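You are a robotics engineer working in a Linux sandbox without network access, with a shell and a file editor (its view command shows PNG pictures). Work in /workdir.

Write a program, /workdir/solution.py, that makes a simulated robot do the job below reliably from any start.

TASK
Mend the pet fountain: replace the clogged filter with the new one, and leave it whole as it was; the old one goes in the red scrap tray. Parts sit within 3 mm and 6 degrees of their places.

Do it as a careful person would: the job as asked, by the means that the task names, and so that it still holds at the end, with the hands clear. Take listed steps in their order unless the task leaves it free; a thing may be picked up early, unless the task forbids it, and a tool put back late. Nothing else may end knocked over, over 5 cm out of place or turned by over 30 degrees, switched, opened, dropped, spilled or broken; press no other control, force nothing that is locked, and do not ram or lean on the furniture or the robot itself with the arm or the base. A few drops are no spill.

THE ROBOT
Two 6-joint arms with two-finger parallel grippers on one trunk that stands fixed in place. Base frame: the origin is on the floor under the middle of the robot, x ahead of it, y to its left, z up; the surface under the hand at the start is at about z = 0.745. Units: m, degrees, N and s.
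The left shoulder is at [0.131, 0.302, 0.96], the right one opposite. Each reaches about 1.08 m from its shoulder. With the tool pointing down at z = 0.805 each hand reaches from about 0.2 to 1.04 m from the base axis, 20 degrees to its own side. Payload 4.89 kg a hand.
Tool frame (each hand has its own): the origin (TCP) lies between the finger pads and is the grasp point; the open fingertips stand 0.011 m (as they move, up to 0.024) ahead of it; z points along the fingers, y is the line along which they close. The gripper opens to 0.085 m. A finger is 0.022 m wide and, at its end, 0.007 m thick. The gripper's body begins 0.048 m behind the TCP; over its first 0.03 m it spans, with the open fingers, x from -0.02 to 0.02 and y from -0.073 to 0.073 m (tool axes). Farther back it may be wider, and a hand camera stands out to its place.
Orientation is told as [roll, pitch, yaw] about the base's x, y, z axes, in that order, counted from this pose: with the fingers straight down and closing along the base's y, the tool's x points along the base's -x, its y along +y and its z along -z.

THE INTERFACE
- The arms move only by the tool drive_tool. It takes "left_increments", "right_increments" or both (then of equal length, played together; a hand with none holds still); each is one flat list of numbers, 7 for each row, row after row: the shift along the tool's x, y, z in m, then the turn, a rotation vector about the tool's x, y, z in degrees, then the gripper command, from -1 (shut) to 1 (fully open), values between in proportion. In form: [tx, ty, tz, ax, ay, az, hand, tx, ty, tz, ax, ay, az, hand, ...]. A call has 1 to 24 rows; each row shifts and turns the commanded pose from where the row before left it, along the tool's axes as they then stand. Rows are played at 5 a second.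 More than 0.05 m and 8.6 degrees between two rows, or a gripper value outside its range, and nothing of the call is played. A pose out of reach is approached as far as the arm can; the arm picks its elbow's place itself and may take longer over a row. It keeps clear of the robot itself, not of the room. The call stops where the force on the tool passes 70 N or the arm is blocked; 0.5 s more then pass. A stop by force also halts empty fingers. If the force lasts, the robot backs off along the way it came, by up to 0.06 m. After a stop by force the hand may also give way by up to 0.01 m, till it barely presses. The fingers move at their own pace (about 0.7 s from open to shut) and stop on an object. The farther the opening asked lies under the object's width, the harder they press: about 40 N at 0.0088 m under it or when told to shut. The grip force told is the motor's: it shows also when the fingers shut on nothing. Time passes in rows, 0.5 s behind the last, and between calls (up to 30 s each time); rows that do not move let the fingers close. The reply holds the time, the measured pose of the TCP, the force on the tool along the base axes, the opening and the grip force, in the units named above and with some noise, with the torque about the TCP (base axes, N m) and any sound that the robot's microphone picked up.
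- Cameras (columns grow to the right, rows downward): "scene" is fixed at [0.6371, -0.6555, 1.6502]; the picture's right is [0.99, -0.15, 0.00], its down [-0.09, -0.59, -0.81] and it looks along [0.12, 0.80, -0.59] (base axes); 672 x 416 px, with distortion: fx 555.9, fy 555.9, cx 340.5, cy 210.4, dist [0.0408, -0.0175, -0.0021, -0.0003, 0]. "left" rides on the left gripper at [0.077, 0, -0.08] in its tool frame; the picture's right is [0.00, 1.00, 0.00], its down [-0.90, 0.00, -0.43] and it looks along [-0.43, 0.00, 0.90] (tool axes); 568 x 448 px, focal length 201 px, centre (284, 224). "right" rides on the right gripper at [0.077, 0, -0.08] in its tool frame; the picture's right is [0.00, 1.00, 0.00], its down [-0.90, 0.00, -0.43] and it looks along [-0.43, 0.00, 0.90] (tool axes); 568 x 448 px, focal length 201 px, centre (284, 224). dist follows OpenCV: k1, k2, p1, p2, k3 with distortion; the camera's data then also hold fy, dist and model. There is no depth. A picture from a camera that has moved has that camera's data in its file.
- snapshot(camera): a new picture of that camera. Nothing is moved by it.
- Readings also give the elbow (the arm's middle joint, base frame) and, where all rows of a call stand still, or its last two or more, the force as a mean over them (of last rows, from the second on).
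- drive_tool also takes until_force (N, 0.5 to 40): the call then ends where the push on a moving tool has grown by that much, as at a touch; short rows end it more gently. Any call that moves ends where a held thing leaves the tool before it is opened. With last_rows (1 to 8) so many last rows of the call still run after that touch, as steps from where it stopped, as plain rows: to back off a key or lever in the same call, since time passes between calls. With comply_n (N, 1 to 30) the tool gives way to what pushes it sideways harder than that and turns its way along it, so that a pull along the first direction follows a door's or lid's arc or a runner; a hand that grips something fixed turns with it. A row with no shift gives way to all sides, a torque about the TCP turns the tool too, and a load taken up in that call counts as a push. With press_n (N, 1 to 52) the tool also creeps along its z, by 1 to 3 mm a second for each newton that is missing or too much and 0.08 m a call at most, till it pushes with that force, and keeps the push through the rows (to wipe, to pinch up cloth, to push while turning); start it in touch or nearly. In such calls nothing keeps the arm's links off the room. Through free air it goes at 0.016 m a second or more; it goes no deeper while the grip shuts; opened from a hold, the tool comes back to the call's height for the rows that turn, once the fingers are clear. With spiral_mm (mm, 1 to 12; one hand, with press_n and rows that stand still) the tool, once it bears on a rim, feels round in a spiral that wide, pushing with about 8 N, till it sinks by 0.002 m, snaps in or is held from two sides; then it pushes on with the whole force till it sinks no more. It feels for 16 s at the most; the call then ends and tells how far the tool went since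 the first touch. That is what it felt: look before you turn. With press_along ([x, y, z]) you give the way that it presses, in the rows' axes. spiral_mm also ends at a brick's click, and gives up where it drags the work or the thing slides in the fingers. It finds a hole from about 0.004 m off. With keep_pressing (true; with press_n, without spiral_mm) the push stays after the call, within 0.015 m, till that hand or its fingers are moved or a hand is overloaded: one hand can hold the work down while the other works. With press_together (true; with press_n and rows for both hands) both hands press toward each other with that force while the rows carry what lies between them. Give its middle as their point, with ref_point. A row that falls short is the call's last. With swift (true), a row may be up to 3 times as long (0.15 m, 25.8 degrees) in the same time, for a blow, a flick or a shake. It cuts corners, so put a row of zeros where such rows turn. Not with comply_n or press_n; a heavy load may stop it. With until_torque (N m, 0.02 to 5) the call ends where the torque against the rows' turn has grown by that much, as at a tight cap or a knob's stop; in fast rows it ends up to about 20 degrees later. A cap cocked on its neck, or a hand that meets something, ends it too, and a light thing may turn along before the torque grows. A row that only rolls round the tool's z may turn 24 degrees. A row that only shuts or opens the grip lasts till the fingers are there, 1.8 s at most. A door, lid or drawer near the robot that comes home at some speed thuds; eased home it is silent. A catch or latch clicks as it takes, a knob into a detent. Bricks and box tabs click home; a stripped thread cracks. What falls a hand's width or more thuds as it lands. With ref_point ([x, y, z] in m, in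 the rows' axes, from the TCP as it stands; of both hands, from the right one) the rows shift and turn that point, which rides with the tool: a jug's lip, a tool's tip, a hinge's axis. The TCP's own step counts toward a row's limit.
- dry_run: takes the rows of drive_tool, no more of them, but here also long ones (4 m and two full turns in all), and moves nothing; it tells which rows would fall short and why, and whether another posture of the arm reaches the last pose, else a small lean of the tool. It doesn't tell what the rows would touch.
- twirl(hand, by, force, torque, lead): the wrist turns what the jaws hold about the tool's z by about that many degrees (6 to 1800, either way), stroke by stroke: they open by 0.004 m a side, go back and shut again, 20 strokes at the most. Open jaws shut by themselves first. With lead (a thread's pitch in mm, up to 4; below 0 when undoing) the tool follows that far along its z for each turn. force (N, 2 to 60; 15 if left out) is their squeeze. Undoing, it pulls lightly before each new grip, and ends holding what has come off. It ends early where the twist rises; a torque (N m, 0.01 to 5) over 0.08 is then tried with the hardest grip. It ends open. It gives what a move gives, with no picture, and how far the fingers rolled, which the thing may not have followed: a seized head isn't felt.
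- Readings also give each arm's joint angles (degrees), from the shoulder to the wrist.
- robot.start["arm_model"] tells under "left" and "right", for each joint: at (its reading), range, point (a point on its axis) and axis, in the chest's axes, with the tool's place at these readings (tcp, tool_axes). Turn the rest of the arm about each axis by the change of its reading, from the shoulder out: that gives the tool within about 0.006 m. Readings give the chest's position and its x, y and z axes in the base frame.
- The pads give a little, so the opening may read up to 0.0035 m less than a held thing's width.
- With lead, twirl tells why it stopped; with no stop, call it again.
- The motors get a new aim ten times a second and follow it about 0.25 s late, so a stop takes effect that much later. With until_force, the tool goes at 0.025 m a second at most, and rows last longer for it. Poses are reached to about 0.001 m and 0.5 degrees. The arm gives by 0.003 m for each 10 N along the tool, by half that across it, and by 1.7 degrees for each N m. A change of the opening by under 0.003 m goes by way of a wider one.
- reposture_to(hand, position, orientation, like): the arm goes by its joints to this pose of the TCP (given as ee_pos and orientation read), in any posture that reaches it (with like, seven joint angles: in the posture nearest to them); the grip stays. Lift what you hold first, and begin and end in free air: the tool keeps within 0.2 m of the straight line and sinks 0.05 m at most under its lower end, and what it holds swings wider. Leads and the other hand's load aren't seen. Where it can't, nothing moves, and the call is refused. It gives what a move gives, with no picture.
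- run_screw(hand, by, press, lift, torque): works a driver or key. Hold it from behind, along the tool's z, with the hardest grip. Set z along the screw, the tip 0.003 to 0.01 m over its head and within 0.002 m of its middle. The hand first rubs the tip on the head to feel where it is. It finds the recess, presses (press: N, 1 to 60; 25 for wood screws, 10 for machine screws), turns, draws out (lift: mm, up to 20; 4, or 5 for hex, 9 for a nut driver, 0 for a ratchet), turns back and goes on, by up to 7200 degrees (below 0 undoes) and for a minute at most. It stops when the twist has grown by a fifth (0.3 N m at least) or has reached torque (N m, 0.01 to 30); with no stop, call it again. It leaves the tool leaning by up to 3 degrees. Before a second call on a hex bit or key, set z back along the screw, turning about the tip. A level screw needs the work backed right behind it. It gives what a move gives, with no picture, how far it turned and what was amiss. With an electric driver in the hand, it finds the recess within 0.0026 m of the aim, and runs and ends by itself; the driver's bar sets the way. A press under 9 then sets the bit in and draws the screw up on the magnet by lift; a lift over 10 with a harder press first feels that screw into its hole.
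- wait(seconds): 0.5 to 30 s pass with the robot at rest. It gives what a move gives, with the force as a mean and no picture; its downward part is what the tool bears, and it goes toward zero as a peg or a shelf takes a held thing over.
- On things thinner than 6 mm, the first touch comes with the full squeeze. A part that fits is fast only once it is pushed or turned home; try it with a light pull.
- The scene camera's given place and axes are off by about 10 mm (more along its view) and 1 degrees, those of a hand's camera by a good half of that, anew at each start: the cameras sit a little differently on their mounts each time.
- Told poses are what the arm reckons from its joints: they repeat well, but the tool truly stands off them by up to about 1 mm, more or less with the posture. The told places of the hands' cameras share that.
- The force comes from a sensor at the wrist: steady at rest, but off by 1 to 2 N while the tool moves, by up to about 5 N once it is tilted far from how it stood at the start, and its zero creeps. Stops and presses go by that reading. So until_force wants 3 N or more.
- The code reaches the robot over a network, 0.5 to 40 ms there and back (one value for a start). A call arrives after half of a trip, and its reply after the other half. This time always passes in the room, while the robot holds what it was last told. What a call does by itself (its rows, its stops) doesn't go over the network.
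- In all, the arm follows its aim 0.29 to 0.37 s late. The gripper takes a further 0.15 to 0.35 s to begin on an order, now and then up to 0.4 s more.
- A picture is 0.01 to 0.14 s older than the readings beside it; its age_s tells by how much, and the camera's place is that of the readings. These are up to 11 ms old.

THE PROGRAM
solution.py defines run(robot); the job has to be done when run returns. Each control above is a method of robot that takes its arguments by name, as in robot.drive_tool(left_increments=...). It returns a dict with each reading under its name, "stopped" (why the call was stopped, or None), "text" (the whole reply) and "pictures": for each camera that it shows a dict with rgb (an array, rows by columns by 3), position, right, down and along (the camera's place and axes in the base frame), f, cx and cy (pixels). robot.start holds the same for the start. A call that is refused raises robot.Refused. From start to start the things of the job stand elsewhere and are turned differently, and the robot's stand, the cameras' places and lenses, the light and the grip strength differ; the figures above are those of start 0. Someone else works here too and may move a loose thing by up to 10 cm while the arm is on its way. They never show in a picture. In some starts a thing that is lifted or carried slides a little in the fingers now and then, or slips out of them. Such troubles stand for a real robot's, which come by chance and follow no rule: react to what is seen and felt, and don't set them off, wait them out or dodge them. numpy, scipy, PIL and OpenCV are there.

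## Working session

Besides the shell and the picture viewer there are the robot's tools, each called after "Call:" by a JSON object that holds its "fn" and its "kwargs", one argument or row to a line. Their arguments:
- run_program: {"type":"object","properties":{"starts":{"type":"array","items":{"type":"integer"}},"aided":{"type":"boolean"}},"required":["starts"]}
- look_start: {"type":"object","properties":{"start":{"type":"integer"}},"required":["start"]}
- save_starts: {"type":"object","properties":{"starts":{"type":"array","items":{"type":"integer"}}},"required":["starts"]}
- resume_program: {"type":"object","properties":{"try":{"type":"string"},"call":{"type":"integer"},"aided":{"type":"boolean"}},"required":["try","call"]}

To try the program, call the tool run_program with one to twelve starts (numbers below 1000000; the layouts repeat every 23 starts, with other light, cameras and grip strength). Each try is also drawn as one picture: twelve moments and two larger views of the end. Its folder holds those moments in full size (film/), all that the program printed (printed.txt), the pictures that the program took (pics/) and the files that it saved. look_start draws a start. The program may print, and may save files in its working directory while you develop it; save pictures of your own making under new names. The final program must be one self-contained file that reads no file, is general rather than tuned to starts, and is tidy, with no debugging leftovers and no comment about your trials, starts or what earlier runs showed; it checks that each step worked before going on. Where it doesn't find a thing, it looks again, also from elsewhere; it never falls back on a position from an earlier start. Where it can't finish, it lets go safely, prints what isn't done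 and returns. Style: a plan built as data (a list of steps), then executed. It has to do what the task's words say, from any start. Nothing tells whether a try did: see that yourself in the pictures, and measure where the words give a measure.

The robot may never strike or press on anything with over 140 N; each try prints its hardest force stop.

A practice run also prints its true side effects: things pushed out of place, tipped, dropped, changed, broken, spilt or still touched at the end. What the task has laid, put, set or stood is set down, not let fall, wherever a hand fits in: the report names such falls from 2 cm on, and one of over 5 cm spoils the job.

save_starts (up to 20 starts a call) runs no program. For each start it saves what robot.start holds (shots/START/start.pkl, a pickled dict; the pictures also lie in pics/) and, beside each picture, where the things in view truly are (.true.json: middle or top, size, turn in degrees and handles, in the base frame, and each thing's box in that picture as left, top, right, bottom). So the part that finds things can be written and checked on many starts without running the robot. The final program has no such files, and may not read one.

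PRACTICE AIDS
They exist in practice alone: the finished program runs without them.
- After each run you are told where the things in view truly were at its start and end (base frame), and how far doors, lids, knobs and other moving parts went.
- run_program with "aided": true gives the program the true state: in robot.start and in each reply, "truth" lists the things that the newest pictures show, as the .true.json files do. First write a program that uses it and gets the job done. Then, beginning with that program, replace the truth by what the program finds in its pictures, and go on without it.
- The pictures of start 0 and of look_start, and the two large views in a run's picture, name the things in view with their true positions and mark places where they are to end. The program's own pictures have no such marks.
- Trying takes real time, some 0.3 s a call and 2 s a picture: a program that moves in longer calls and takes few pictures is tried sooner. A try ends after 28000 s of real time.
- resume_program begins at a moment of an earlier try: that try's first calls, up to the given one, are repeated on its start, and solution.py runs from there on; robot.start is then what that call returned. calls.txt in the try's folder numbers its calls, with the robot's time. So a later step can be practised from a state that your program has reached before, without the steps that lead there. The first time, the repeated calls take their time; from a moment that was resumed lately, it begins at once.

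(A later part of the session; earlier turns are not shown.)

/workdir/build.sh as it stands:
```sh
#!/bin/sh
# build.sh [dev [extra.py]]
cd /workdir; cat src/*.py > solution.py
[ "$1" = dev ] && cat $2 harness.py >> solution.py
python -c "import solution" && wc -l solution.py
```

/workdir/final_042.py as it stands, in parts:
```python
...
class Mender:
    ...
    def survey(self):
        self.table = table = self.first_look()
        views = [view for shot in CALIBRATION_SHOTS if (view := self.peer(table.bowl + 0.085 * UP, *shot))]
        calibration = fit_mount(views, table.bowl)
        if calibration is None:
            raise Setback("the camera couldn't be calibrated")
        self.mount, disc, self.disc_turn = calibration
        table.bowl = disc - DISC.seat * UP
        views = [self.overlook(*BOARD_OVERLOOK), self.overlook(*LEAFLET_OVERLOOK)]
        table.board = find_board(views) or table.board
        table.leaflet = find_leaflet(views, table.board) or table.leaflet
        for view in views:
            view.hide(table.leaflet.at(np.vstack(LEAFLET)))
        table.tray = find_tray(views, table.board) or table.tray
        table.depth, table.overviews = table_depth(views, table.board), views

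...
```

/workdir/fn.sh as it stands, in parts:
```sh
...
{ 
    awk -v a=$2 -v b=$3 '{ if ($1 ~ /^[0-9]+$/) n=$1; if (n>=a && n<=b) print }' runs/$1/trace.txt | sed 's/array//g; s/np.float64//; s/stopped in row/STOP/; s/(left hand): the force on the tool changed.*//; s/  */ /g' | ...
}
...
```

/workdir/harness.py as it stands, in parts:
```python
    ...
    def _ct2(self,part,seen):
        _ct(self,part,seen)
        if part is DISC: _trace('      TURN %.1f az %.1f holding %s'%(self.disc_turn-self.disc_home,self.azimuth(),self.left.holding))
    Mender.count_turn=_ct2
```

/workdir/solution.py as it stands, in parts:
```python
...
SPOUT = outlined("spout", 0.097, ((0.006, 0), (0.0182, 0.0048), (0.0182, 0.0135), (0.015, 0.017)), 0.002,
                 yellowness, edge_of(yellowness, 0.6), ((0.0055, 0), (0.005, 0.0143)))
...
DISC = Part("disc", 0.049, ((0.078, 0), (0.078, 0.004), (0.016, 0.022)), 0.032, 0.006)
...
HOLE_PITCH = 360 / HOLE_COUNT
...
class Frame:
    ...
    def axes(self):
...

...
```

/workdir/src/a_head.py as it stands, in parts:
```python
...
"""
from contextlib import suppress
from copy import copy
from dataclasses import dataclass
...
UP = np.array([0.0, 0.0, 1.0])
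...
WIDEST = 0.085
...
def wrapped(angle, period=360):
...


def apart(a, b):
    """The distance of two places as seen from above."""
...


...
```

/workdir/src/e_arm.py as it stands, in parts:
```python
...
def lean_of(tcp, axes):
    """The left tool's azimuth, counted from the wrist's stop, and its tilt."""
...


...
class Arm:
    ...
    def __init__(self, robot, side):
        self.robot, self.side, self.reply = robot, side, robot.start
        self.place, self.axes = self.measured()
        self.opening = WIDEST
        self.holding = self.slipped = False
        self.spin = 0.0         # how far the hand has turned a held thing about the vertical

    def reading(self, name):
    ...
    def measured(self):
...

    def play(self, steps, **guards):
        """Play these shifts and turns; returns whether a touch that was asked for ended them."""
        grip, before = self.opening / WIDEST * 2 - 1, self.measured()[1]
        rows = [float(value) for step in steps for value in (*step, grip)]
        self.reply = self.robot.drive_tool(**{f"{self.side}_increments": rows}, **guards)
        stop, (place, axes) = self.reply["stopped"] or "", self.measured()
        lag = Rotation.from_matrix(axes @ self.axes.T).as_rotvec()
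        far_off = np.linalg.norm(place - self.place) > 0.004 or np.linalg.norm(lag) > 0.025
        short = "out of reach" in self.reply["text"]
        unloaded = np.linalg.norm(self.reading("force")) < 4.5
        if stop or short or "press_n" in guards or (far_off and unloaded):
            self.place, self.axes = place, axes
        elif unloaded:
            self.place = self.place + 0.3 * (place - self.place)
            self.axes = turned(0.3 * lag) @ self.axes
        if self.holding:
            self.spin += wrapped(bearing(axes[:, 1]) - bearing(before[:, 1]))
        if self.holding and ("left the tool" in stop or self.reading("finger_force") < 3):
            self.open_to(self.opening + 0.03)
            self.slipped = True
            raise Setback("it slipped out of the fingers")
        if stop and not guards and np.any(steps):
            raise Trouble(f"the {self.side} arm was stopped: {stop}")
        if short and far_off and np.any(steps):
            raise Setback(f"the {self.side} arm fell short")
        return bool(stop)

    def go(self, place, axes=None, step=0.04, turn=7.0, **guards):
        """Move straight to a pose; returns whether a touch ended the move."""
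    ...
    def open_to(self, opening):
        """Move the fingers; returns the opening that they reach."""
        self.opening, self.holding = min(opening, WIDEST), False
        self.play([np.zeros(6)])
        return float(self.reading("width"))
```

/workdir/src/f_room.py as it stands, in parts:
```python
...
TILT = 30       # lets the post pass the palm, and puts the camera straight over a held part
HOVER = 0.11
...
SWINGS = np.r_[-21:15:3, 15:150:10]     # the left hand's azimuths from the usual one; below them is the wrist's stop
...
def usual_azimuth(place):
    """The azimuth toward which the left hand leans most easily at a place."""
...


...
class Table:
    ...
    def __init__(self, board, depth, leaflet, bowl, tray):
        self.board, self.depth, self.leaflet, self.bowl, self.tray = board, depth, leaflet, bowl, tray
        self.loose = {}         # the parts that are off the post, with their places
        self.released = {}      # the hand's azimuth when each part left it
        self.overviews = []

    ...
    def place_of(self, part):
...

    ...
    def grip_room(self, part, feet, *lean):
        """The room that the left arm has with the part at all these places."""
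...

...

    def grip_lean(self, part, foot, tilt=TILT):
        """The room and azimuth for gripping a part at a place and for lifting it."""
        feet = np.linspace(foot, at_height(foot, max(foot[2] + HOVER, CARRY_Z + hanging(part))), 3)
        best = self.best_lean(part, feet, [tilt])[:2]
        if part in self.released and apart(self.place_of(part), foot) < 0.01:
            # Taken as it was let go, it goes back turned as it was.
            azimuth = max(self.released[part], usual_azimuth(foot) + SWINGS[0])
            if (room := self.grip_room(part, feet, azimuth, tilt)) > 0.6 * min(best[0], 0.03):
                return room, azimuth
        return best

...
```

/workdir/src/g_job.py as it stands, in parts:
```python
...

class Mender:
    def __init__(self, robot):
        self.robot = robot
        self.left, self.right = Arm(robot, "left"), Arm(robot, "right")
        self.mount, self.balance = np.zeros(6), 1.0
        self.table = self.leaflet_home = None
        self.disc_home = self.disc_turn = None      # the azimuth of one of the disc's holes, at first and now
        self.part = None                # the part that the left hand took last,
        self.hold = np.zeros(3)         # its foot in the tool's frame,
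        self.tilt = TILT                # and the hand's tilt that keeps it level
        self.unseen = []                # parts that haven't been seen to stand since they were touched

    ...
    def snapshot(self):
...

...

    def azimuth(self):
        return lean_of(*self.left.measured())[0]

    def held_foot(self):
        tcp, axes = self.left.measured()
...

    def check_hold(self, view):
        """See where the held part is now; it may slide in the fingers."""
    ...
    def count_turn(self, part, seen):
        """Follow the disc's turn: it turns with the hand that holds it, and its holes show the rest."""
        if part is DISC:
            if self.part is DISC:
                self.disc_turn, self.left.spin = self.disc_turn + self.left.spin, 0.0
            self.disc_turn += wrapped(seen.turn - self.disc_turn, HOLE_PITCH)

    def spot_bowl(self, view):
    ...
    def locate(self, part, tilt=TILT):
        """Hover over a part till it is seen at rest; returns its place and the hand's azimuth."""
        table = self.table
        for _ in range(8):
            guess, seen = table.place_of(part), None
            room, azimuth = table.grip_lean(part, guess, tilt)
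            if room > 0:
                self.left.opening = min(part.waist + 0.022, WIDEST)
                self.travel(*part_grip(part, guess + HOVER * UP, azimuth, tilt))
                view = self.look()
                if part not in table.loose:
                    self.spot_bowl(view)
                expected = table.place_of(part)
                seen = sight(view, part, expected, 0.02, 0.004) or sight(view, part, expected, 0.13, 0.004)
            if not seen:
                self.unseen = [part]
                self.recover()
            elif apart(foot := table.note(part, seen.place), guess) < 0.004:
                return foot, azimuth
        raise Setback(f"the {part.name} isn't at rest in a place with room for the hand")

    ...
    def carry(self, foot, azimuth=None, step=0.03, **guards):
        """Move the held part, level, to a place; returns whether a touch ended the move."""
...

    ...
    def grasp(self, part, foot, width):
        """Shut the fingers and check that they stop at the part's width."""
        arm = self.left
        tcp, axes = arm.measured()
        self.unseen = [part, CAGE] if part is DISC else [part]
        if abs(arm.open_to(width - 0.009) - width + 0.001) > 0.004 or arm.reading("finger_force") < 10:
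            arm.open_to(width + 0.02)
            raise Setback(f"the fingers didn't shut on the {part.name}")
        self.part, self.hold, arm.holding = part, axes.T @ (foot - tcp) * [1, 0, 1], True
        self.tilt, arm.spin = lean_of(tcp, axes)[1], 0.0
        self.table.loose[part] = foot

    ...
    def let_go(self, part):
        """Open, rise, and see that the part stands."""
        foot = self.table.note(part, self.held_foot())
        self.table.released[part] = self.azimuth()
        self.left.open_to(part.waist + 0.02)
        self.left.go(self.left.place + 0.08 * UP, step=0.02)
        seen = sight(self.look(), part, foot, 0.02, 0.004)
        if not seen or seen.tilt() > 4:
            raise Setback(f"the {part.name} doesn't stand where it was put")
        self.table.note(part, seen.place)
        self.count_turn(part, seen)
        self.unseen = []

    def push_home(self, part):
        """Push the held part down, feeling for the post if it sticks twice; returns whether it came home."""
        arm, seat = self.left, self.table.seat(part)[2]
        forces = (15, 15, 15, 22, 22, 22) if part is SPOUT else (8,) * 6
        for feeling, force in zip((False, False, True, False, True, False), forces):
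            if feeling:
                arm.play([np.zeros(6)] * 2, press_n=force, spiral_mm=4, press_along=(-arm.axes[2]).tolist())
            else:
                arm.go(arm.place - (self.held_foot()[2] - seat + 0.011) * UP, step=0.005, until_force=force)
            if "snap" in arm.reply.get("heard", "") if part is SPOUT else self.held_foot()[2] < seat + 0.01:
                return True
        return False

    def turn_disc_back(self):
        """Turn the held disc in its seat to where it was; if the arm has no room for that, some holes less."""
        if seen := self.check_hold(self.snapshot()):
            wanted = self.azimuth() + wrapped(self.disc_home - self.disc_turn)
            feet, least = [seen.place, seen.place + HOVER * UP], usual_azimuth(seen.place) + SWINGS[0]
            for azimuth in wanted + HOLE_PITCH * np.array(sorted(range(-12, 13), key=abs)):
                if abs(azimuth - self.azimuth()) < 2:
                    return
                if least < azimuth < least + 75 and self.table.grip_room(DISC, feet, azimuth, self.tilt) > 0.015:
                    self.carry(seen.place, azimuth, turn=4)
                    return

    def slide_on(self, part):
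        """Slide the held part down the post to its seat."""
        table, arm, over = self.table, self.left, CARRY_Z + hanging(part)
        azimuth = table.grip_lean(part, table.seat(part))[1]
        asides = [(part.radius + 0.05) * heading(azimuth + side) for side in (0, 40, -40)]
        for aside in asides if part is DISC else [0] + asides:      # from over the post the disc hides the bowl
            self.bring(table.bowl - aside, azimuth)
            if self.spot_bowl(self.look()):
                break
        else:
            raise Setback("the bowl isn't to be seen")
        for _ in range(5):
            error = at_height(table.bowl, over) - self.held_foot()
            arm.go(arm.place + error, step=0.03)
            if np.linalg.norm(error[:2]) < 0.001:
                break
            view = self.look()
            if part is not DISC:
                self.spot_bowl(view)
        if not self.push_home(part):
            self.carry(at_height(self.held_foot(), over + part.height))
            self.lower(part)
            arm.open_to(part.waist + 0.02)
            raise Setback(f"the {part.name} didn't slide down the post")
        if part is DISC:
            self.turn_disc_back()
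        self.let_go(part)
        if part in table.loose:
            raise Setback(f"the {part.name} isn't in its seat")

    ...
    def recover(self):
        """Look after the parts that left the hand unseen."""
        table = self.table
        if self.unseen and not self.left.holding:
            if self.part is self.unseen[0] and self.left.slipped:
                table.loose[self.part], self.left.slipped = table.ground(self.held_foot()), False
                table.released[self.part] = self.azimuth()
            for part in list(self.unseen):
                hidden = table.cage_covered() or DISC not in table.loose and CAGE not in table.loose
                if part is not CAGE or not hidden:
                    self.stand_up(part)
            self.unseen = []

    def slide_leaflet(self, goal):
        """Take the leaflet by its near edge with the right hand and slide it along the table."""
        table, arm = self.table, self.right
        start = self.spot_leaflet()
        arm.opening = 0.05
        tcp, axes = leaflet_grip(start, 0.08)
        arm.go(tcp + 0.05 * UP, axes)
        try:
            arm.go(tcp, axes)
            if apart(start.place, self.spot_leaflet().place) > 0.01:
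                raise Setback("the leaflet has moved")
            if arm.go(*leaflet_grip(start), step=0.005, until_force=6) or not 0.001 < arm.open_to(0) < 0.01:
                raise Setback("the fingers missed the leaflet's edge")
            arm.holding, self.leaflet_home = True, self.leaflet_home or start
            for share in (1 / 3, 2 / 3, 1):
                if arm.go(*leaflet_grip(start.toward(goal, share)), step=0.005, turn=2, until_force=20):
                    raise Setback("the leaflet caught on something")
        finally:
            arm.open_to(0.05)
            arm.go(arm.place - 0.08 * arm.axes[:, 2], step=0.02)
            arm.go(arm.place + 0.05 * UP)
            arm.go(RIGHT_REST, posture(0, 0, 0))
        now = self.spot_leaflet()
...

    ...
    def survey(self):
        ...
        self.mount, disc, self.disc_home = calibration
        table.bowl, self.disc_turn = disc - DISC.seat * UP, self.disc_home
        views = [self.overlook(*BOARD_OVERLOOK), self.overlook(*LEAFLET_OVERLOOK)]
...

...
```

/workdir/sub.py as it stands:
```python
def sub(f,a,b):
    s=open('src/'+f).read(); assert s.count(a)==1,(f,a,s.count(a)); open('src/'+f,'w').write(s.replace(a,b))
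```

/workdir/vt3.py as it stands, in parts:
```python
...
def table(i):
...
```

```bash
cd /workdir && python - <<'EOF'
from sub import sub
sub('a_head.py','from contextlib import suppress\n','from collections import defaultdict\nfrom contextlib import suppress\n')
sub('e_arm.py','''        self.holding = self.slipped = False
        self.spin = 0.0         # how far the hand has turned a held thing about the vertical
''','''        self.holding, self.slipped = None, False
        self.turns = defaultdict(float)     # how far each thing that was held has been turned about the vertical
''')
sub('e_arm.py','self.spin += wrapped(','self.turns[self.holding] += wrapped(')
sub('e_arm.py','min(opening, WIDEST), False','min(opening, WIDEST), None')
sub('f_room.py','''        self.released = {}      # the hand's azimuth when each part left it
''','')
sub('f_room.py','''    def grip_lean(self, part, foot, tilt=TILT):
        """The room and azimuth for gripping a part at a place and for lifting it."""
''','''    def grip_lean(self, part, foot, tilt=TILT, wanted=None):
        """The room and azimuth for gripping a part at a place and for lifting it; the wanted azimuth if it will do."""
''')
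sub('f_room.py','''        if part in self.released and apart(self.place_of(part), foot) < 0.01:
            # Taken as it was let go, it goes back turned as it was.
            azimuth = max(self.released[part], usual_azimuth(foot) + SWINGS[0])
''','''        if wanted is not None:
            azimuth = usual_azimuth(foot) + np.clip(wrapped(wanted - usual_azimuth(foot)), SWINGS[0], 60)
''')
sub('g_job.py','''        self.table = self.leaflet_home = None
        self.disc_home = self.disc_turn = None      # the azimuth of one of the disc's holes, at first and now
''','''        self.table = self.leaflet_home = None
        self.disc_home = None           # the azimuth of one of the disc's holes at first
        self.first_grips = {}           # the hand's azimuth when it first took each part
''')
sub('g_job.py','''        """Follow the disc's turn: it turns with the hand that holds it, and its holes show the rest."""
        if part is DISC:
            if self.part is DISC:
                self.disc_turn, self.left.spin = self.disc_turn + self.left.spin, 0.0
            self.disc_turn += wrapped(seen.turn - self.disc_turn, HOLE_PITCH)
''','''        """The disc's holes show how far it has turned other than with the hand."""
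        if part is DISC:
            self.left.turns[DISC] += wrapped(seen.turn - self.disc_home - self.left.turns[DISC], HOLE_PITCH)
''')
sub('g_job.py','''            room, azimuth = table.grip_lean(part, guess, tilt)
''','''            # Taken from the side from which it was first taken, a part goes back turned as it was.
            wanted = self.first_grips[part] + self.left.turns[part] if part in self.first_grips else None
            room, azimuth = table.grip_lean(part, guess, tilt, wanted)
''')
sub('g_job.py','''axes.T @ (foot - tcp) * [1, 0, 1], True
        self.tilt, arm.spin = lean_of(tcp, axes)[1], 0.0
''','''axes.T @ (foot - tcp) * [1, 0, 1], part
        azimuth, self.tilt = lean_of(tcp, axes)
        self.first_grips.setdefault(part, azimuth)
''')
sub('g_job.py','''        self.table.released[part] = self.azimuth()
''','')
sub('g_job.py','''                table.released[self.part] = self.azimuth()
''','')
sub('g_job.py','''    def azimuth(self):
        return lean_of(*self.left.measured())[0]

''','')
sub('g_job.py','arm.holding, self.leaflet_home = True,','arm.holding, self.leaflet_home = "leaflet",')
sub('g_job.py','table.bowl, self.disc_turn = disc - DISC.seat * UP, self.disc_home','table.bowl = disc - DISC.seat * UP')
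s=open('src/g_job.py').read()
a=s.index('    def push_home(self, part):'); b=s.index('    def slide_on(self, part):')
s=s[:a]+'''    def push_home(self, part):
        """Push the held part down, in one way after another while it sticks; returns whether it came home."""
        arm, seat = self.left, self.table.seat(part)[2]
        for manner, spout_force in PUSHES:
            force, down = spout_force if part is SPOUT else 8, (-arm.axes[2]).tolist()
            if manner == "push":
                arm.go(arm.place - (self.held_foot()[2] - seat + 0.011) * UP, step=0.005, until_force=force)
            elif manner == "lean":
                arm.play([np.zeros(6)] * 8, press_n=force, press_along=down)
            else:
                arm.play([np.zeros(6)] * 2, press_n=force, press_along=down, spiral_mm=4)
            if "snap" in arm.reply.get("heard", "") if part is SPOUT else self.held_foot()[2] < seat + 0.01:
                return True
        return False

    def turn_disc_back(self):
        """Turn the held disc in its seat to where it was, or at least its holes to where holes were."""
        if seen := self.check_hold(self.snapshot()):
            feet = [seen.place, seen.place + HOVER * UP]
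            for period in (360, HOLE_PITCH):
                turn = wrapped(-self.left.turns[DISC], period)
                if abs(turn) < 2:
                    return
                azimuth = lean_of(*self.left.measured())[0] + turn
                handy = SWINGS[0] < azimuth - usual_azimuth(seen.place) < 55
                if handy and self.table.grip_room(DISC, feet, azimuth, self.tilt) > 0.015:
                    self.carry(seen.place, azimuth, turn=4)
                    return

'''+s[b:]
s=s.replace('''

class Mender:''','''
# The ways of getting a part down the post, in their order, and the force that the spout may need.
PUSHES = [("push", 15), ("lean", 15), ("push", 15), ("feel", 15), ("push", 22), ("feel", 22), ("push", 22)]


class Mender:''',1)
open('src/g_job.py','w').write(s)
h=open('harness.py').read()
h=h.replace("(self.disc_turn-self.disc_home,self.azimuth(),self.left.holding)","(self.left.turns[DISC],lean_of(*self.left.measured())[0],bool(self.left.holding))")
open('harness.py','w').write(h)
EOF
./build.sh && awk 'length>120' src/*.py; diff final_042.py solution.py; grep -n "holding" src/*.py
```

```text
1893 solution.py
6a7
> from collections import defaultdict
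42a44,47
> def wrapped(angle, period=360):
>     return (angle + period / 2) % period - period / 2
> 
> 
318a324
> HOLE_PITCH = 360 / HOLE_COUNT
454c460
<     ring = HOLE_RING * heading(pose[3] + np.arange(HOLE_COUNT) * 360 / HOLE_COUNT) + HOLE_HEIGHT * UP
---
>     ring = HOLE_RING * heading(pose[3] + np.arange(HOLE_COUNT) * HOLE_PITCH) + HOLE_HEIGHT * UP
873c879
<     poses = [np.r_[disc, turn, 0, 0] for turn in np.arange(0, 360 / HOLE_COUNT)]
---
>     poses = [np.r_[disc, turn, 0, 0] for turn in np.arange(HOLE_PITCH)]
944c950,951
<         self.holding = self.slipped = False
---
>         self.holding, self.slipped = None, False
>         self.turns = defaultdict(float)     # how far each thing that was held has been turned about the vertical
954c961
<         grip = self.opening / WIDEST * 2 - 1
---
>         grip, before = self.opening / WIDEST * 2 - 1, self.measured()[1]
966a974,975
>         if self.holding:
>             self.turns[self.holding] += wrapped(bearing(axes[:, 1]) - bearing(before[:, 1]))
1002c1011
<         self.opening, self.holding = min(opening, WIDEST), False
---
>         self.opening, self.holding = min(opening, WIDEST), None
1010a1020
> SWINGS = np.r_[-21:15:3, 15:150:10]     # the left hand's azimuths from the usual one; below them is the wrist's stop
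1093d1102
<         self.released = {}      # where parts were let go, with the hand's azimuth then
1202c1211
<             for azimuth in usual + np.r_[-21:15:3, 15:150:10]:
---
>             for azimuth in usual + SWINGS:
1208,1209c1217,1218
<     def grip_lean(self, part, foot, tilt=TILT):
<         """The room and azimuth for gripping a part at a place and for lifting it."""
---
>     def grip_lean(self, part, foot, tilt=TILT, wanted=None):
>         """The room and azimuth for gripping a part at a place and for lifting it; the wanted azimuth if it will do."""
1212,1215c1221,1223
<         if part in self.released:       # if it is taken as it was let go, it goes back turned as it was
<             place, azimuth = self.released[part]
<             room = self.grip_room(part, feet, azimuth, tilt)
<             if apart(place, foot) < 0.01 and room > 0.6 * min(best[0], 0.03):
---
>         if wanted is not None:
>             azimuth = usual_azimuth(foot) + np.clip(wrapped(wanted - usual_azimuth(foot)), SWINGS[0], 60)
>             if (room := self.grip_room(part, feet, azimuth, tilt)) > 0.6 * min(best[0], 0.03):
1334a1343,1345
> # The ways of getting a part down the post, in their order, and the force that the spout may need.
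> PUSHES = [("push", 15), ("lean", 15), ("push", 15), ("feel", 15), ("push", 22), ("feel", 22), ("push", 22)]
> 
1341c1352,1354
<         self.table = self.leaflet_home = self.disc_turn = None
---
>         self.table = self.leaflet_home = None
>         self.disc_home = None           # the azimuth of one of the disc's holes at first
>         self.first_grips = {}           # the hand's azimuth when it first took each part
1378a1392
>             self.count_turn(self.part, seen)
1380a1395,1399
>     def count_turn(self, part, seen):
>         """The disc's holes show how far it has turned other than with the hand."""
>         if part is DISC:
>             self.left.turns[DISC] += wrapped(seen.turn - self.disc_home - self.left.turns[DISC], HOLE_PITCH)
> 
1466c1485,1487
<             room, azimuth = table.grip_lean(part, guess, tilt)
---
>             # Taken from the side from which it was first taken, a part goes back turned as it was.
>             wanted = self.first_grips[part] + self.left.turns[part] if part in self.first_grips else None
>             room, azimuth = table.grip_lean(part, guess, tilt, wanted)
1531,1532c1552,1554
<         self.part, self.hold, arm.holding = part, axes.T @ (foot - tcp) * [1, 0, 1], True
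<         self.tilt = lean_of(tcp, axes)[1]
---
>         self.part, self.hold, arm.holding = part, axes.T @ (foot - tcp) * [1, 0, 1], part
>         azimuth, self.tilt = lean_of(tcp, axes)
>         self.first_grips.setdefault(part, azimuth)
1546a1569
>                 self.count_turn(part, seen)
1563d1585
<         self.table.released[part] = foot, lean_of(*self.left.measured())[0]
1569a1592
>         self.count_turn(part, seen)
1573c1596
<         """Push the held part down, feeling for the post if it sticks twice; returns whether it came home."""
---
>         """Push the held part down, in one way after another while it sticks; returns whether it came home."""
1575,1579c1598,1600
<         forces = (15, 15, 15, 22, 22, 22) if part is SPOUT else (8,) * 6
<         for feeling, force in zip((False, False, True, False, True, False), forces):
<             if feeling:
<                 arm.play([np.zeros(6)] * 2, press_n=force, spiral_mm=4, press_along=(-arm.axes[2]).tolist())
<             else:
---
>         for manner, spout_force in PUSHES:
>             force, down = spout_force if part is SPOUT else 8, (-arm.axes[2]).tolist()
>             if manner == "push":
1580a1602,1605
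>             elif manner == "lean":
>                 arm.play([np.zeros(6)] * 8, press_n=force, press_along=down)
>             else:
>                 arm.play([np.zeros(6)] * 2, press_n=force, press_along=down, spiral_mm=4)
1586c1611
<         """Turn the held disc in its seat till its holes are where they were, if the arm has room for that."""
---
>         """Turn the held disc in its seat to where it was, or at least its holes to where holes were."""
1588,1592c1613,1622
<             pitch = 360 / HOLE_COUNT
<             turn = (self.disc_turn - seen.turn + pitch / 2) % pitch - pitch / 2
<             azimuth, feet = lean_of(*self.left.measured())[0] + turn, [seen.place, seen.place + HOVER * UP]
<             if abs(turn) > 2 and self.table.grip_room(DISC, feet, azimuth, self.tilt) > 0.015:
<                 self.carry(seen.place, azimuth)
---
>             feet = [seen.place, seen.place + HOVER * UP]
>             for period in (360, HOLE_PITCH):
>                 turn = wrapped(-self.left.turns[DISC], period)
>                 if abs(turn) < 2:
>                     return
>                 azimuth = lean_of(*self.left.measured())[0] + turn
>                 handy = SWINGS[0] < azimuth - usual_azimuth(seen.place) < 55
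>                 if handy and self.table.grip_room(DISC, feet, azimuth, self.tilt) > 0.015:
>                     self.carry(seen.place, azimuth, turn=4)
>                     return
1688c1718
<             arm.holding, self.leaflet_home = True, self.leaflet_home or start
---
>             arm.holding, self.leaflet_home = "leaflet", self.leaflet_home or start
1728c1758
<         self.mount, disc, self.disc_turn = calibration
---
>         self.mount, disc, self.disc_home = calibration
src/e_arm.py:67:        self.holding, self.slipped = None, False
src/e_arm.py:91:        if self.holding:
src/e_arm.py:92:            self.turns[self.holding] += wrapped(bearing(axes[:, 1]) - bearing(before[:, 1]))
src/e_arm.py:93:        if self.holding and ("left the tool" in stop or self.reading("finger_force") < 3):
src/e_arm.py:128:        self.opening, self.holding = min(opening, WIDEST), None
src/f_room.py:16:    """The left tool's pose for holding a part that stands there."""
src/f_room.py:52:    """The right tool's pose for holding the leaflet's near edge, or so far short of that."""
src/g_job.py:50:        if self.left.holding:
src/g_job.py:226:        self.part, self.hold, arm.holding = part, axes.T @ (foot - tcp) * [1, 0, 1], part
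src/g_job.py:234:        if not arm.holding:
src/g_job.py:341:            if not arm.holding:
src/g_job.py:370:        if self.unseen and not self.left.holding:
src/g_job.py:392:            arm.holding, self.leaflet_home = "leaflet", self.leaflet_home or start
src/g_job.py:447:        if self.left.holding or part not in self.table.loose:
src/g_job.py:454:        if not self.left.holding and table.in_tray(table.place_of(part)):
src/g_job.py:490:        if self.part is DISC and self.left.holding or table.cage_covered() or DISC not in table.loose:
src/g_job.py:514:            if arm.holding:
src/g_job.py:517:        if arm.holding:
```

```bash
cd /workdir && ./build.sh dev
```

```text
1954 solution.py
```

Call:
{"fn": "run_program", "kwargs": {
  "starts": [247,248,249,250,251,252,253,254,255,256,257,258]
}}

```text
start 247: the program ran to its end; ended at 312 s after 203 calls; force stops 0; side effects: none; picture: runs/048_start247/film.png
truly, at the start (base frame, m): new filter middle [0.762, 0.039, 0.764], turned -144.0 degrees; drinking disc middle [0.884, 0.233, 0.815], turned 45.0 degrees; blue fountain dome middle [0.884, 0.233, 0.837], turned 45.0 degrees; yellow spout middle [0.884, 0.233, 0.86], turned 45.0 degrees; pet scrap top [1.085, 0.414, 0.759], turned 45.0 degrees
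truly, at the end (base frame, m): drinking disc middle [0.884, 0.234, 0.815], turned 43.0 degrees; blue fountain dome middle [0.884, 0.234, 0.837], turned 44.0 degrees; yellow spout middle [0.884, 0.233, 0.86], turned 48.0 degrees; clogged filter middle [1.069, 0.401, 0.768], turned 50.0 degrees; pet scrap top [1.084, 0.415, 0.759], turned 45.0 degrees
The fountain is whole, with the new filter; the clogged one lies in the scrap tray.

start 248: the program ran to its end; ended at 344 s after 231 calls; force stops 0; side effects: none; picture: runs/048_start248/film.png
truly, at the start (base frame, m): new filter middle [0.671, 0.091, 0.764], turned -131.0 degrees; drinking disc middle [0.884, 0.234, 0.815], turned 45.0 degrees; blue fountain dome middle [0.884, 0.234, 0.837], turned 45.0 degrees; yellow spout middle [0.884, 0.234, 0.86], turned 45.0 degrees; pet scrap top [1.085, 0.414, 0.759], turned 45.0 degrees; pet fountain leaflet middle [0.692, 0.452, 0.878], turned 49.0 degrees
truly, at the end (base frame, m): drinking disc middle [0.885, 0.234, 0.815], turned 45.0 degrees; blue fountain dome middle [0.884, 0.233, 0.837], turned 44.0 degrees; yellow spout middle [0.884, 0.234, 0.86], turned 46.0 degrees; clogged filter middle [1.07, 0.4, 0.768], turned 50.0 degrees; pet scrap top [1.085, 0.414, 0.759], turned 45.0 degrees
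The fountain is whole, with the new filter; the clogged one lies in the scrap tray.

start 249: the program ran to its end; ended at 284 s after 197 calls; force stops 0; side effects: none; picture: runs/048_start249/film.png
truly, at the start (base frame, m): new filter middle [0.636, 0.09, 0.764], turned 40.0 degrees; drinking disc middle [0.849, 0.339, 0.815], turned 45.0 degrees; blue fountain dome middle [0.849, 0.339, 0.837], turned 45.0 degrees; yellow spout middle [0.849, 0.339, 0.86], turned 45.0 degrees; pet scrap top [1.05, 0.52, 0.759], turned 45.0 degrees; pet fountain leaflet middle [0.671, 0.566, 0.878], turned 34.0 degrees
truly, at the end (base frame, m): drinking disc middle [0.849, 0.339, 0.815], turned 45.0 degrees; blue fountain dome middle [0.849, 0.34, 0.837], turned 45.0 degrees; yellow spout middle [0.849, 0.339, 0.86], turned 44.0 degrees; clogged filter middle [1.035, 0.506, 0.768], turned 50.0 degrees; pet scrap top [1.05, 0.52, 0.759], turned 45.0 degrees
The fountain is whole, with the new filter; the clogged one lies in the scrap tray.

start 250: the program ran to its end; ended at 344 s after 232 calls; force stops 0; side effects: none; picture: runs/048_start250/film.png
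truly, at the start (base frame, m): new filter middle [0.764, -0.048, 0.764], turned -66.0 degrees; drinking disc middle [0.884, 0.234, 0.815], turned 45.0 degrees; blue fountain dome middle [0.884, 0.234, 0.837], turned 45.0 degrees; yellow spout middle [0.884, 0.234, 0.86], turned 45.0 degrees; pet scrap top [1.085, 0.414, 0.759], turned 45.0 degrees; pet fountain leaflet middle [0.684, 0.434, 0.878], turned 41.0 degrees
truly, at the end (base frame, m): drinking disc middle [0.884, 0.234, 0.815], turned 45.0 degrees; blue fountain dome middle [0.884, 0.233, 0.837], turned 44.0 degrees; yellow spout middle [0.884, 0.234, 0.86], turned 43.0 degrees; clogged filter middle [1.069, 0.401, 0.768], turned 50.0 degrees; pet scrap top [1.084, 0.415, 0.759], turned 45.0 degrees
The fountain is whole, with the new filter; the clogged one lies in the scrap tray.

start 251: the program ran to its end; ended at 374 s after 260 calls; force stops 0; side effects: none; picture: runs/048_start251/film.png
truly, at the start (base frame, m): new filter middle [0.66, 0.052, 0.764], turned 64.0 degrees; drinking disc middle [0.884, 0.233, 0.815], turned 45.0 degrees; blue fountain dome middle [0.884, 0.233, 0.837], turned 45.0 degrees; yellow spout middle [0.884, 0.233, 0.86], turned 45.0 degrees; pet scrap top [1.085, 0.414, 0.759], turned 45.0 degrees
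truly, at the end (base frame, m): drinking disc middle [0.884, 0.234, 0.815], turned 30.0 degrees; blue fountain dome middle [0.884, 0.234, 0.837], turned 44.0 degrees; yellow spout middle [0.884, 0.233, 0.86], turned 45.0 degrees; clogged filter middle [1.067, 0.4, 0.768], turned 50.0 degrees; pet scrap top [1.084, 0.415, 0.759], turned 45.0 degrees
Again: fit the cage, as it slipped out of the fingers.
The fountain is whole, with the new filter; the clogged one lies in the scrap tray.

start 252: the program ran to its end; ended at 376 s after 265 calls; force stops 0; side effects: none; picture: runs/048_start252/film.png
truly, at the start (base frame, m): new filter middle [0.765, -0.017, 0.764], turned 145.0 degrees; drinking disc middle [0.884, 0.234, 0.815], turned 45.0 degrees; blue fountain dome middle [0.884, 0.234, 0.837], turned 45.0 degrees; yellow spout middle [0.884, 0.234, 0.86], turned 45.0 degrees; pet scrap top [1.085, 0.414, 0.759], turned 45.0 degrees; pet fountain leaflet middle [0.661, 0.454, 0.878], turned 53.0 degrees
truly, at the end (base frame, m): drinking disc middle [0.884, 0.234, 0.815], turned 45.0 degrees; blue fountain dome middle [0.884, 0.233, 0.837], turned 46.0 degrees; yellow spout middle [0.884, 0.234, 0.86], turned 47.0 degrees; clogged filter middle [1.067, 0.399, 0.768], turned 50.0 degrees; pet scrap top [1.084, 0.415, 0.759], turned 45.0 degrees
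Again: fit the cage, as it slipped out of the fingers.
The fountain is whole, with the new filter; the clogged one lies in the scrap tray.

start 253: the program ran to its end; ended at 250 s after 185 calls; force stops 0; side effects: none; picture: runs/048_start253/film.png
truly, at the start (base frame, m): new filter middle [0.508, 0.173, 0.754], turned -21.0 degrees; drinking disc middle [0.742, 0.445, 0.815], turned 45.0 degrees; blue fountain dome middle [0.742, 0.445, 0.837], turned 45.0 degrees; yellow spout middle [0.742, 0.445, 0.86], turned 45.0 degrees; pet scrap top [0.944, 0.626, 0.759], turned 45.0 degrees; pet fountain leaflet middle [0.592, 0.775, 0.878], turned 55.0 degrees
truly, at the end (base frame, m): drinking disc middle [0.743, 0.446, 0.815], turned 45.0 degrees; blue fountain dome middle [0.742, 0.446, 0.837], turned 45.0 degrees; yellow spout middle [0.742, 0.445, 0.86], turned 46.0 degrees; clogged filter middle [0.928, 0.611, 0.768], turned 50.0 degrees; pet scrap top [0.944, 0.626, 0.759], turned 45.0 degrees
The fountain is whole, with the new filter; the clogged one lies in the scrap tray.

start 254: the program ran to its end; ended at 324 s after 227 calls; force stops 0; side effects: none; picture: runs/048_start254/film.png
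truly, at the start (base frame, m): new filter middle [0.717, 0.046, 0.764], turned 49.0 degrees; drinking disc middle [0.884, 0.234, 0.815], turned 45.0 degrees; blue fountain dome middle [0.884, 0.234, 0.837], turned 45.0 degrees; yellow spout middle [0.884, 0.234, 0.86], turned 45.0 degrees; pet scrap top [1.085, 0.414, 0.759], turned 45.0 degrees; pet fountain leaflet middle [0.702, 0.493, 0.878], turned 30.0 degrees
truly, at the end (base frame, m): drinking disc middle [0.884, 0.234, 0.815], turned 45.0 degrees; blue fountain dome middle [0.883, 0.233, 0.837], turned 44.0 degrees; yellow spout middle [0.884, 0.234, 0.86], turned 45.0 degrees; clogged filter middle [1.069, 0.4, 0.768], turned 49.0 degrees; pet scrap top [1.084, 0.415, 0.759], turned 45.0 degrees
The fountain is whole, with the new filter; the clogged one lies in the scrap tray.

start 255: the program ran to its end; ended at 374 s after 252 calls; force stops 0; side effects: none; picture: runs/048_start255/film.png
truly, at the start (base frame, m): new filter middle [0.695, 0.111, 0.764], turned 45.0 degrees; drinking disc middle [0.884, 0.233, 0.815], turned 45.0 degrees; blue fountain dome middle [0.884, 0.233, 0.837], turned 45.0 degrees; yellow spout middle [0.884, 0.233, 0.86], turned 45.0 degrees; pet scrap top [1.085, 0.414, 0.759], turned 45.0 degrees
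truly, at the end (base frame, m): drinking disc middle [0.884, 0.233, 0.815], turned 45.0 degrees; blue fountain dome middle [0.884, 0.233, 0.837], turned 44.0 degrees; yellow spout middle [0.884, 0.233, 0.86], turned 49.0 degrees; clogged filter middle [1.069, 0.398, 0.768], turned 50.0 degrees; pet scrap top [1.085, 0.414, 0.759], turned 45.0 degrees
Again: fit the cage, as it slipped out of the fingers.
The fountain is whole, with the new filter; the clogged one lies in the scrap tray.

start 256: the program ran to its end; ended at 321 s after 214 calls; force stops 0; side effects: none; picture: runs/048_start256/film.png
truly, at the start (base frame, m): new filter middle [0.668, 0.024, 0.764], turned -165.0 degrees; drinking disc middle [0.884, 0.233, 0.815], turned 45.0 degrees; blue fountain dome middle [0.884, 0.233, 0.837], turned 45.0 degrees; yellow spout middle [0.884, 0.233, 0.86], turned 45.0 degrees; pet scrap top [1.085, 0.414, 0.759], turned 45.0 degrees
truly, at the end (base frame, m): drinking disc middle [0.884, 0.234, 0.815], turned 44.0 degrees; blue fountain dome middle [0.884, 0.233, 0.837], turned 44.0 degrees; yellow spout middle [0.884, 0.233, 0.86], turned 46.0 degrees; clogged filter middle [1.07, 0.4, 0.768], turned 50.0 degrees; pet scrap top [1.085, 0.414, 0.759], turned 45.0 degrees
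Again: fit the new filter, as it slipped out of the fingers.
The fountain is whole, with the new filter; the clogged one lies in the scrap tray.

start 257: the program ran to its end; ended at 319 s after 214 calls; force stops 0; side effects: none; picture: runs/048_start257/film.png
truly, at the start (base frame, m): new filter middle [0.701, 0.063, 0.764], turned 31.0 degrees; drinking disc middle [0.884, 0.234, 0.815], turned 45.0 degrees; blue fountain dome middle [0.884, 0.234, 0.837], turned 45.0 degrees; yellow spout middle [0.884, 0.234, 0.86], turned 45.0 degrees; pet scrap top [1.085, 0.414, 0.759], turned 45.0 degrees; pet fountain leaflet middle [0.706, 0.488, 0.878], turned 27.0 degrees
truly, at the end (base frame, m): drinking disc middle [0.884, 0.234, 0.815], turned 44.0 degrees; blue fountain dome middle [0.884, 0.233, 0.837], turned 44.0 degrees; yellow spout middle [0.884, 0.234, 0.86], turned 46.0 degrees; clogged filter middle [1.068, 0.402, 0.768], turned 50.0 degrees; pet scrap top [1.084, 0.415, 0.759], turned 45.0 degrees
The fountain is whole, with the new filter; the clogged one lies in the scrap tray.

start 258: the program ran to its end; ended at 479 s after 301 calls; force stops 0; side effects: none; picture: runs/048_start258/film.png
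truly, at the start (base frame, m): new filter middle [0.778, -0.073, 0.764], turned -173.0 degrees; drinking disc middle [0.884, 0.234, 0.815], turned 45.0 degrees; blue fountain dome middle [0.884, 0.234, 0.837], turned 45.0 degrees; yellow spout middle [0.884, 0.234, 0.86], turned 45.0 degrees; pet scrap top [1.085, 0.414, 0.759], turned 45.0 degrees
truly, at the end (base frame, m): drinking disc middle [0.884, 0.233, 0.815], turned 45.0 degrees; blue fountain dome middle [0.884, 0.233, 0.837], turned 46.0 degrees; yellow spout middle [0.884, 0.233, 0.86], turned 48.0 degrees; clogged filter middle [1.067, 0.399, 0.768], turned 44.0 degrees; pet scrap top [1.084, 0.415, 0.759], turned 45.0 degrees
Again: take off the dome, as it slipped out of the fingers.
Again: push the spout home, as the spout has moved.
The fountain is whole, with the new filter; the clogged one lies in the scrap tray.
```

```bash
cd /workdir; grep -n "TURN\|Again\|turn_disc_back" runs/048_start251/trace.txt | cut -c1-150; echo; grep -c spiral_mm runs/048*/trace.txt | grep -v ":0"; grep -B1 -A1 "press_n" runs/048*/trace.txt | sed 's/array//g; s/np.float64//; s/stopped in row/STOP/; s/(left hand): the force on the tool changed.*//; s/  */ /g; s/.press_along[^}]*}//; s/l [a-z_()/]*push_home/push/; s/runs.048_start//; s/.trace.txt//' | cut -c1-200
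```

```text
84:      TURN -0.1 az 25.3 holding False
87:      TURN 0.0 az 25.3 holding False
92:      TURN -18.0 az 7.5 holding True
98:      TURN -18.6 az 7.4 holding False
145:      TURN -18.6 az 6.8 holding False
148:      TURN -18.6 az 6.8 holding False
152:Again: fit the cage, as it slipped out of the fingers.
166:      TURN -14.0 az 6.8 holding False
169:      TURN -13.9 az 6.8 holding False
174:      TURN -15.8 az 5.0 holding True
180:      TURN -15.4 az 4.8 holding False
207:      TURN -15.4 az 9.9 holding False
210:      TURN -15.6 az 9.9 holding False
215:      TURN 3.0 az 28.2 holding True
219:      TURN 2.9 az 28.2 holding True
223:      TURN 3.1 az 28.3 holding True
224:196 282.7 l fit(disc)/slide_on(disc)/turn_disc_back/carry [0.88, 0.2318, 0.8368] F [0.5, -1.1, 1.3] w 0.0319 34.2  
228:      TURN 0.0 az 25.0 holding False

251-216 310.5 push(dome) [0.8817, 0.2323, 0.8746] F [0.8, 0.0, 0.2] w 0.0524 32.1 {'until_force': 8} STOP 7 
251:217 312.8 push(dome) [0.8816, 0.2322, 0.8617] F [0.3, -0.5, 1.0] w 0.0524 31.6 {'press_n': 8,  
251-218 314.2 push(dome) [0.8812, 0.2321, 0.8506] F [1.0, -0.5, 2.5] w 0.0524 31.7 {'until_force': 8} STOP 5 
```

```bash
cd /workdir && ./build.sh && cp solution.py final_049.py && cp -r src src_bak_1220 && awk 'length>120' solution.py; md5sum solution.py; tail -22 solution.py
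```

```text
1893 solution.py
5dac238d90820bae4047290844997ea7  solution.py
    for _ in range(TRIES):
        try:
            mender.recover()
            return action(mender, *arguments)
        except Setback as setback:
            print(f"Again: {words}, as {setback}.")
    raise Trouble(f"{TRIES} tries have failed")


def run(robot):
    mender = Mender(robot)
    for number, step in enumerate(PLAN):
        try:
            carry_out(mender, *step)
        except Exception as trouble:
            print(f"Stopped, as {trouble}. Not done: " + "; ".join(words for words, *_ in PLAN[number:]) + ".")
            try:
                mender.withdraw()
            except (Trouble, Setback, robot.Refused) as trouble:
                print(f"Couldn't tidy up, as {trouble}.")
            return
    print("The fountain is whole, with the new filter; the clogged one lies in the scrap tray.")
```

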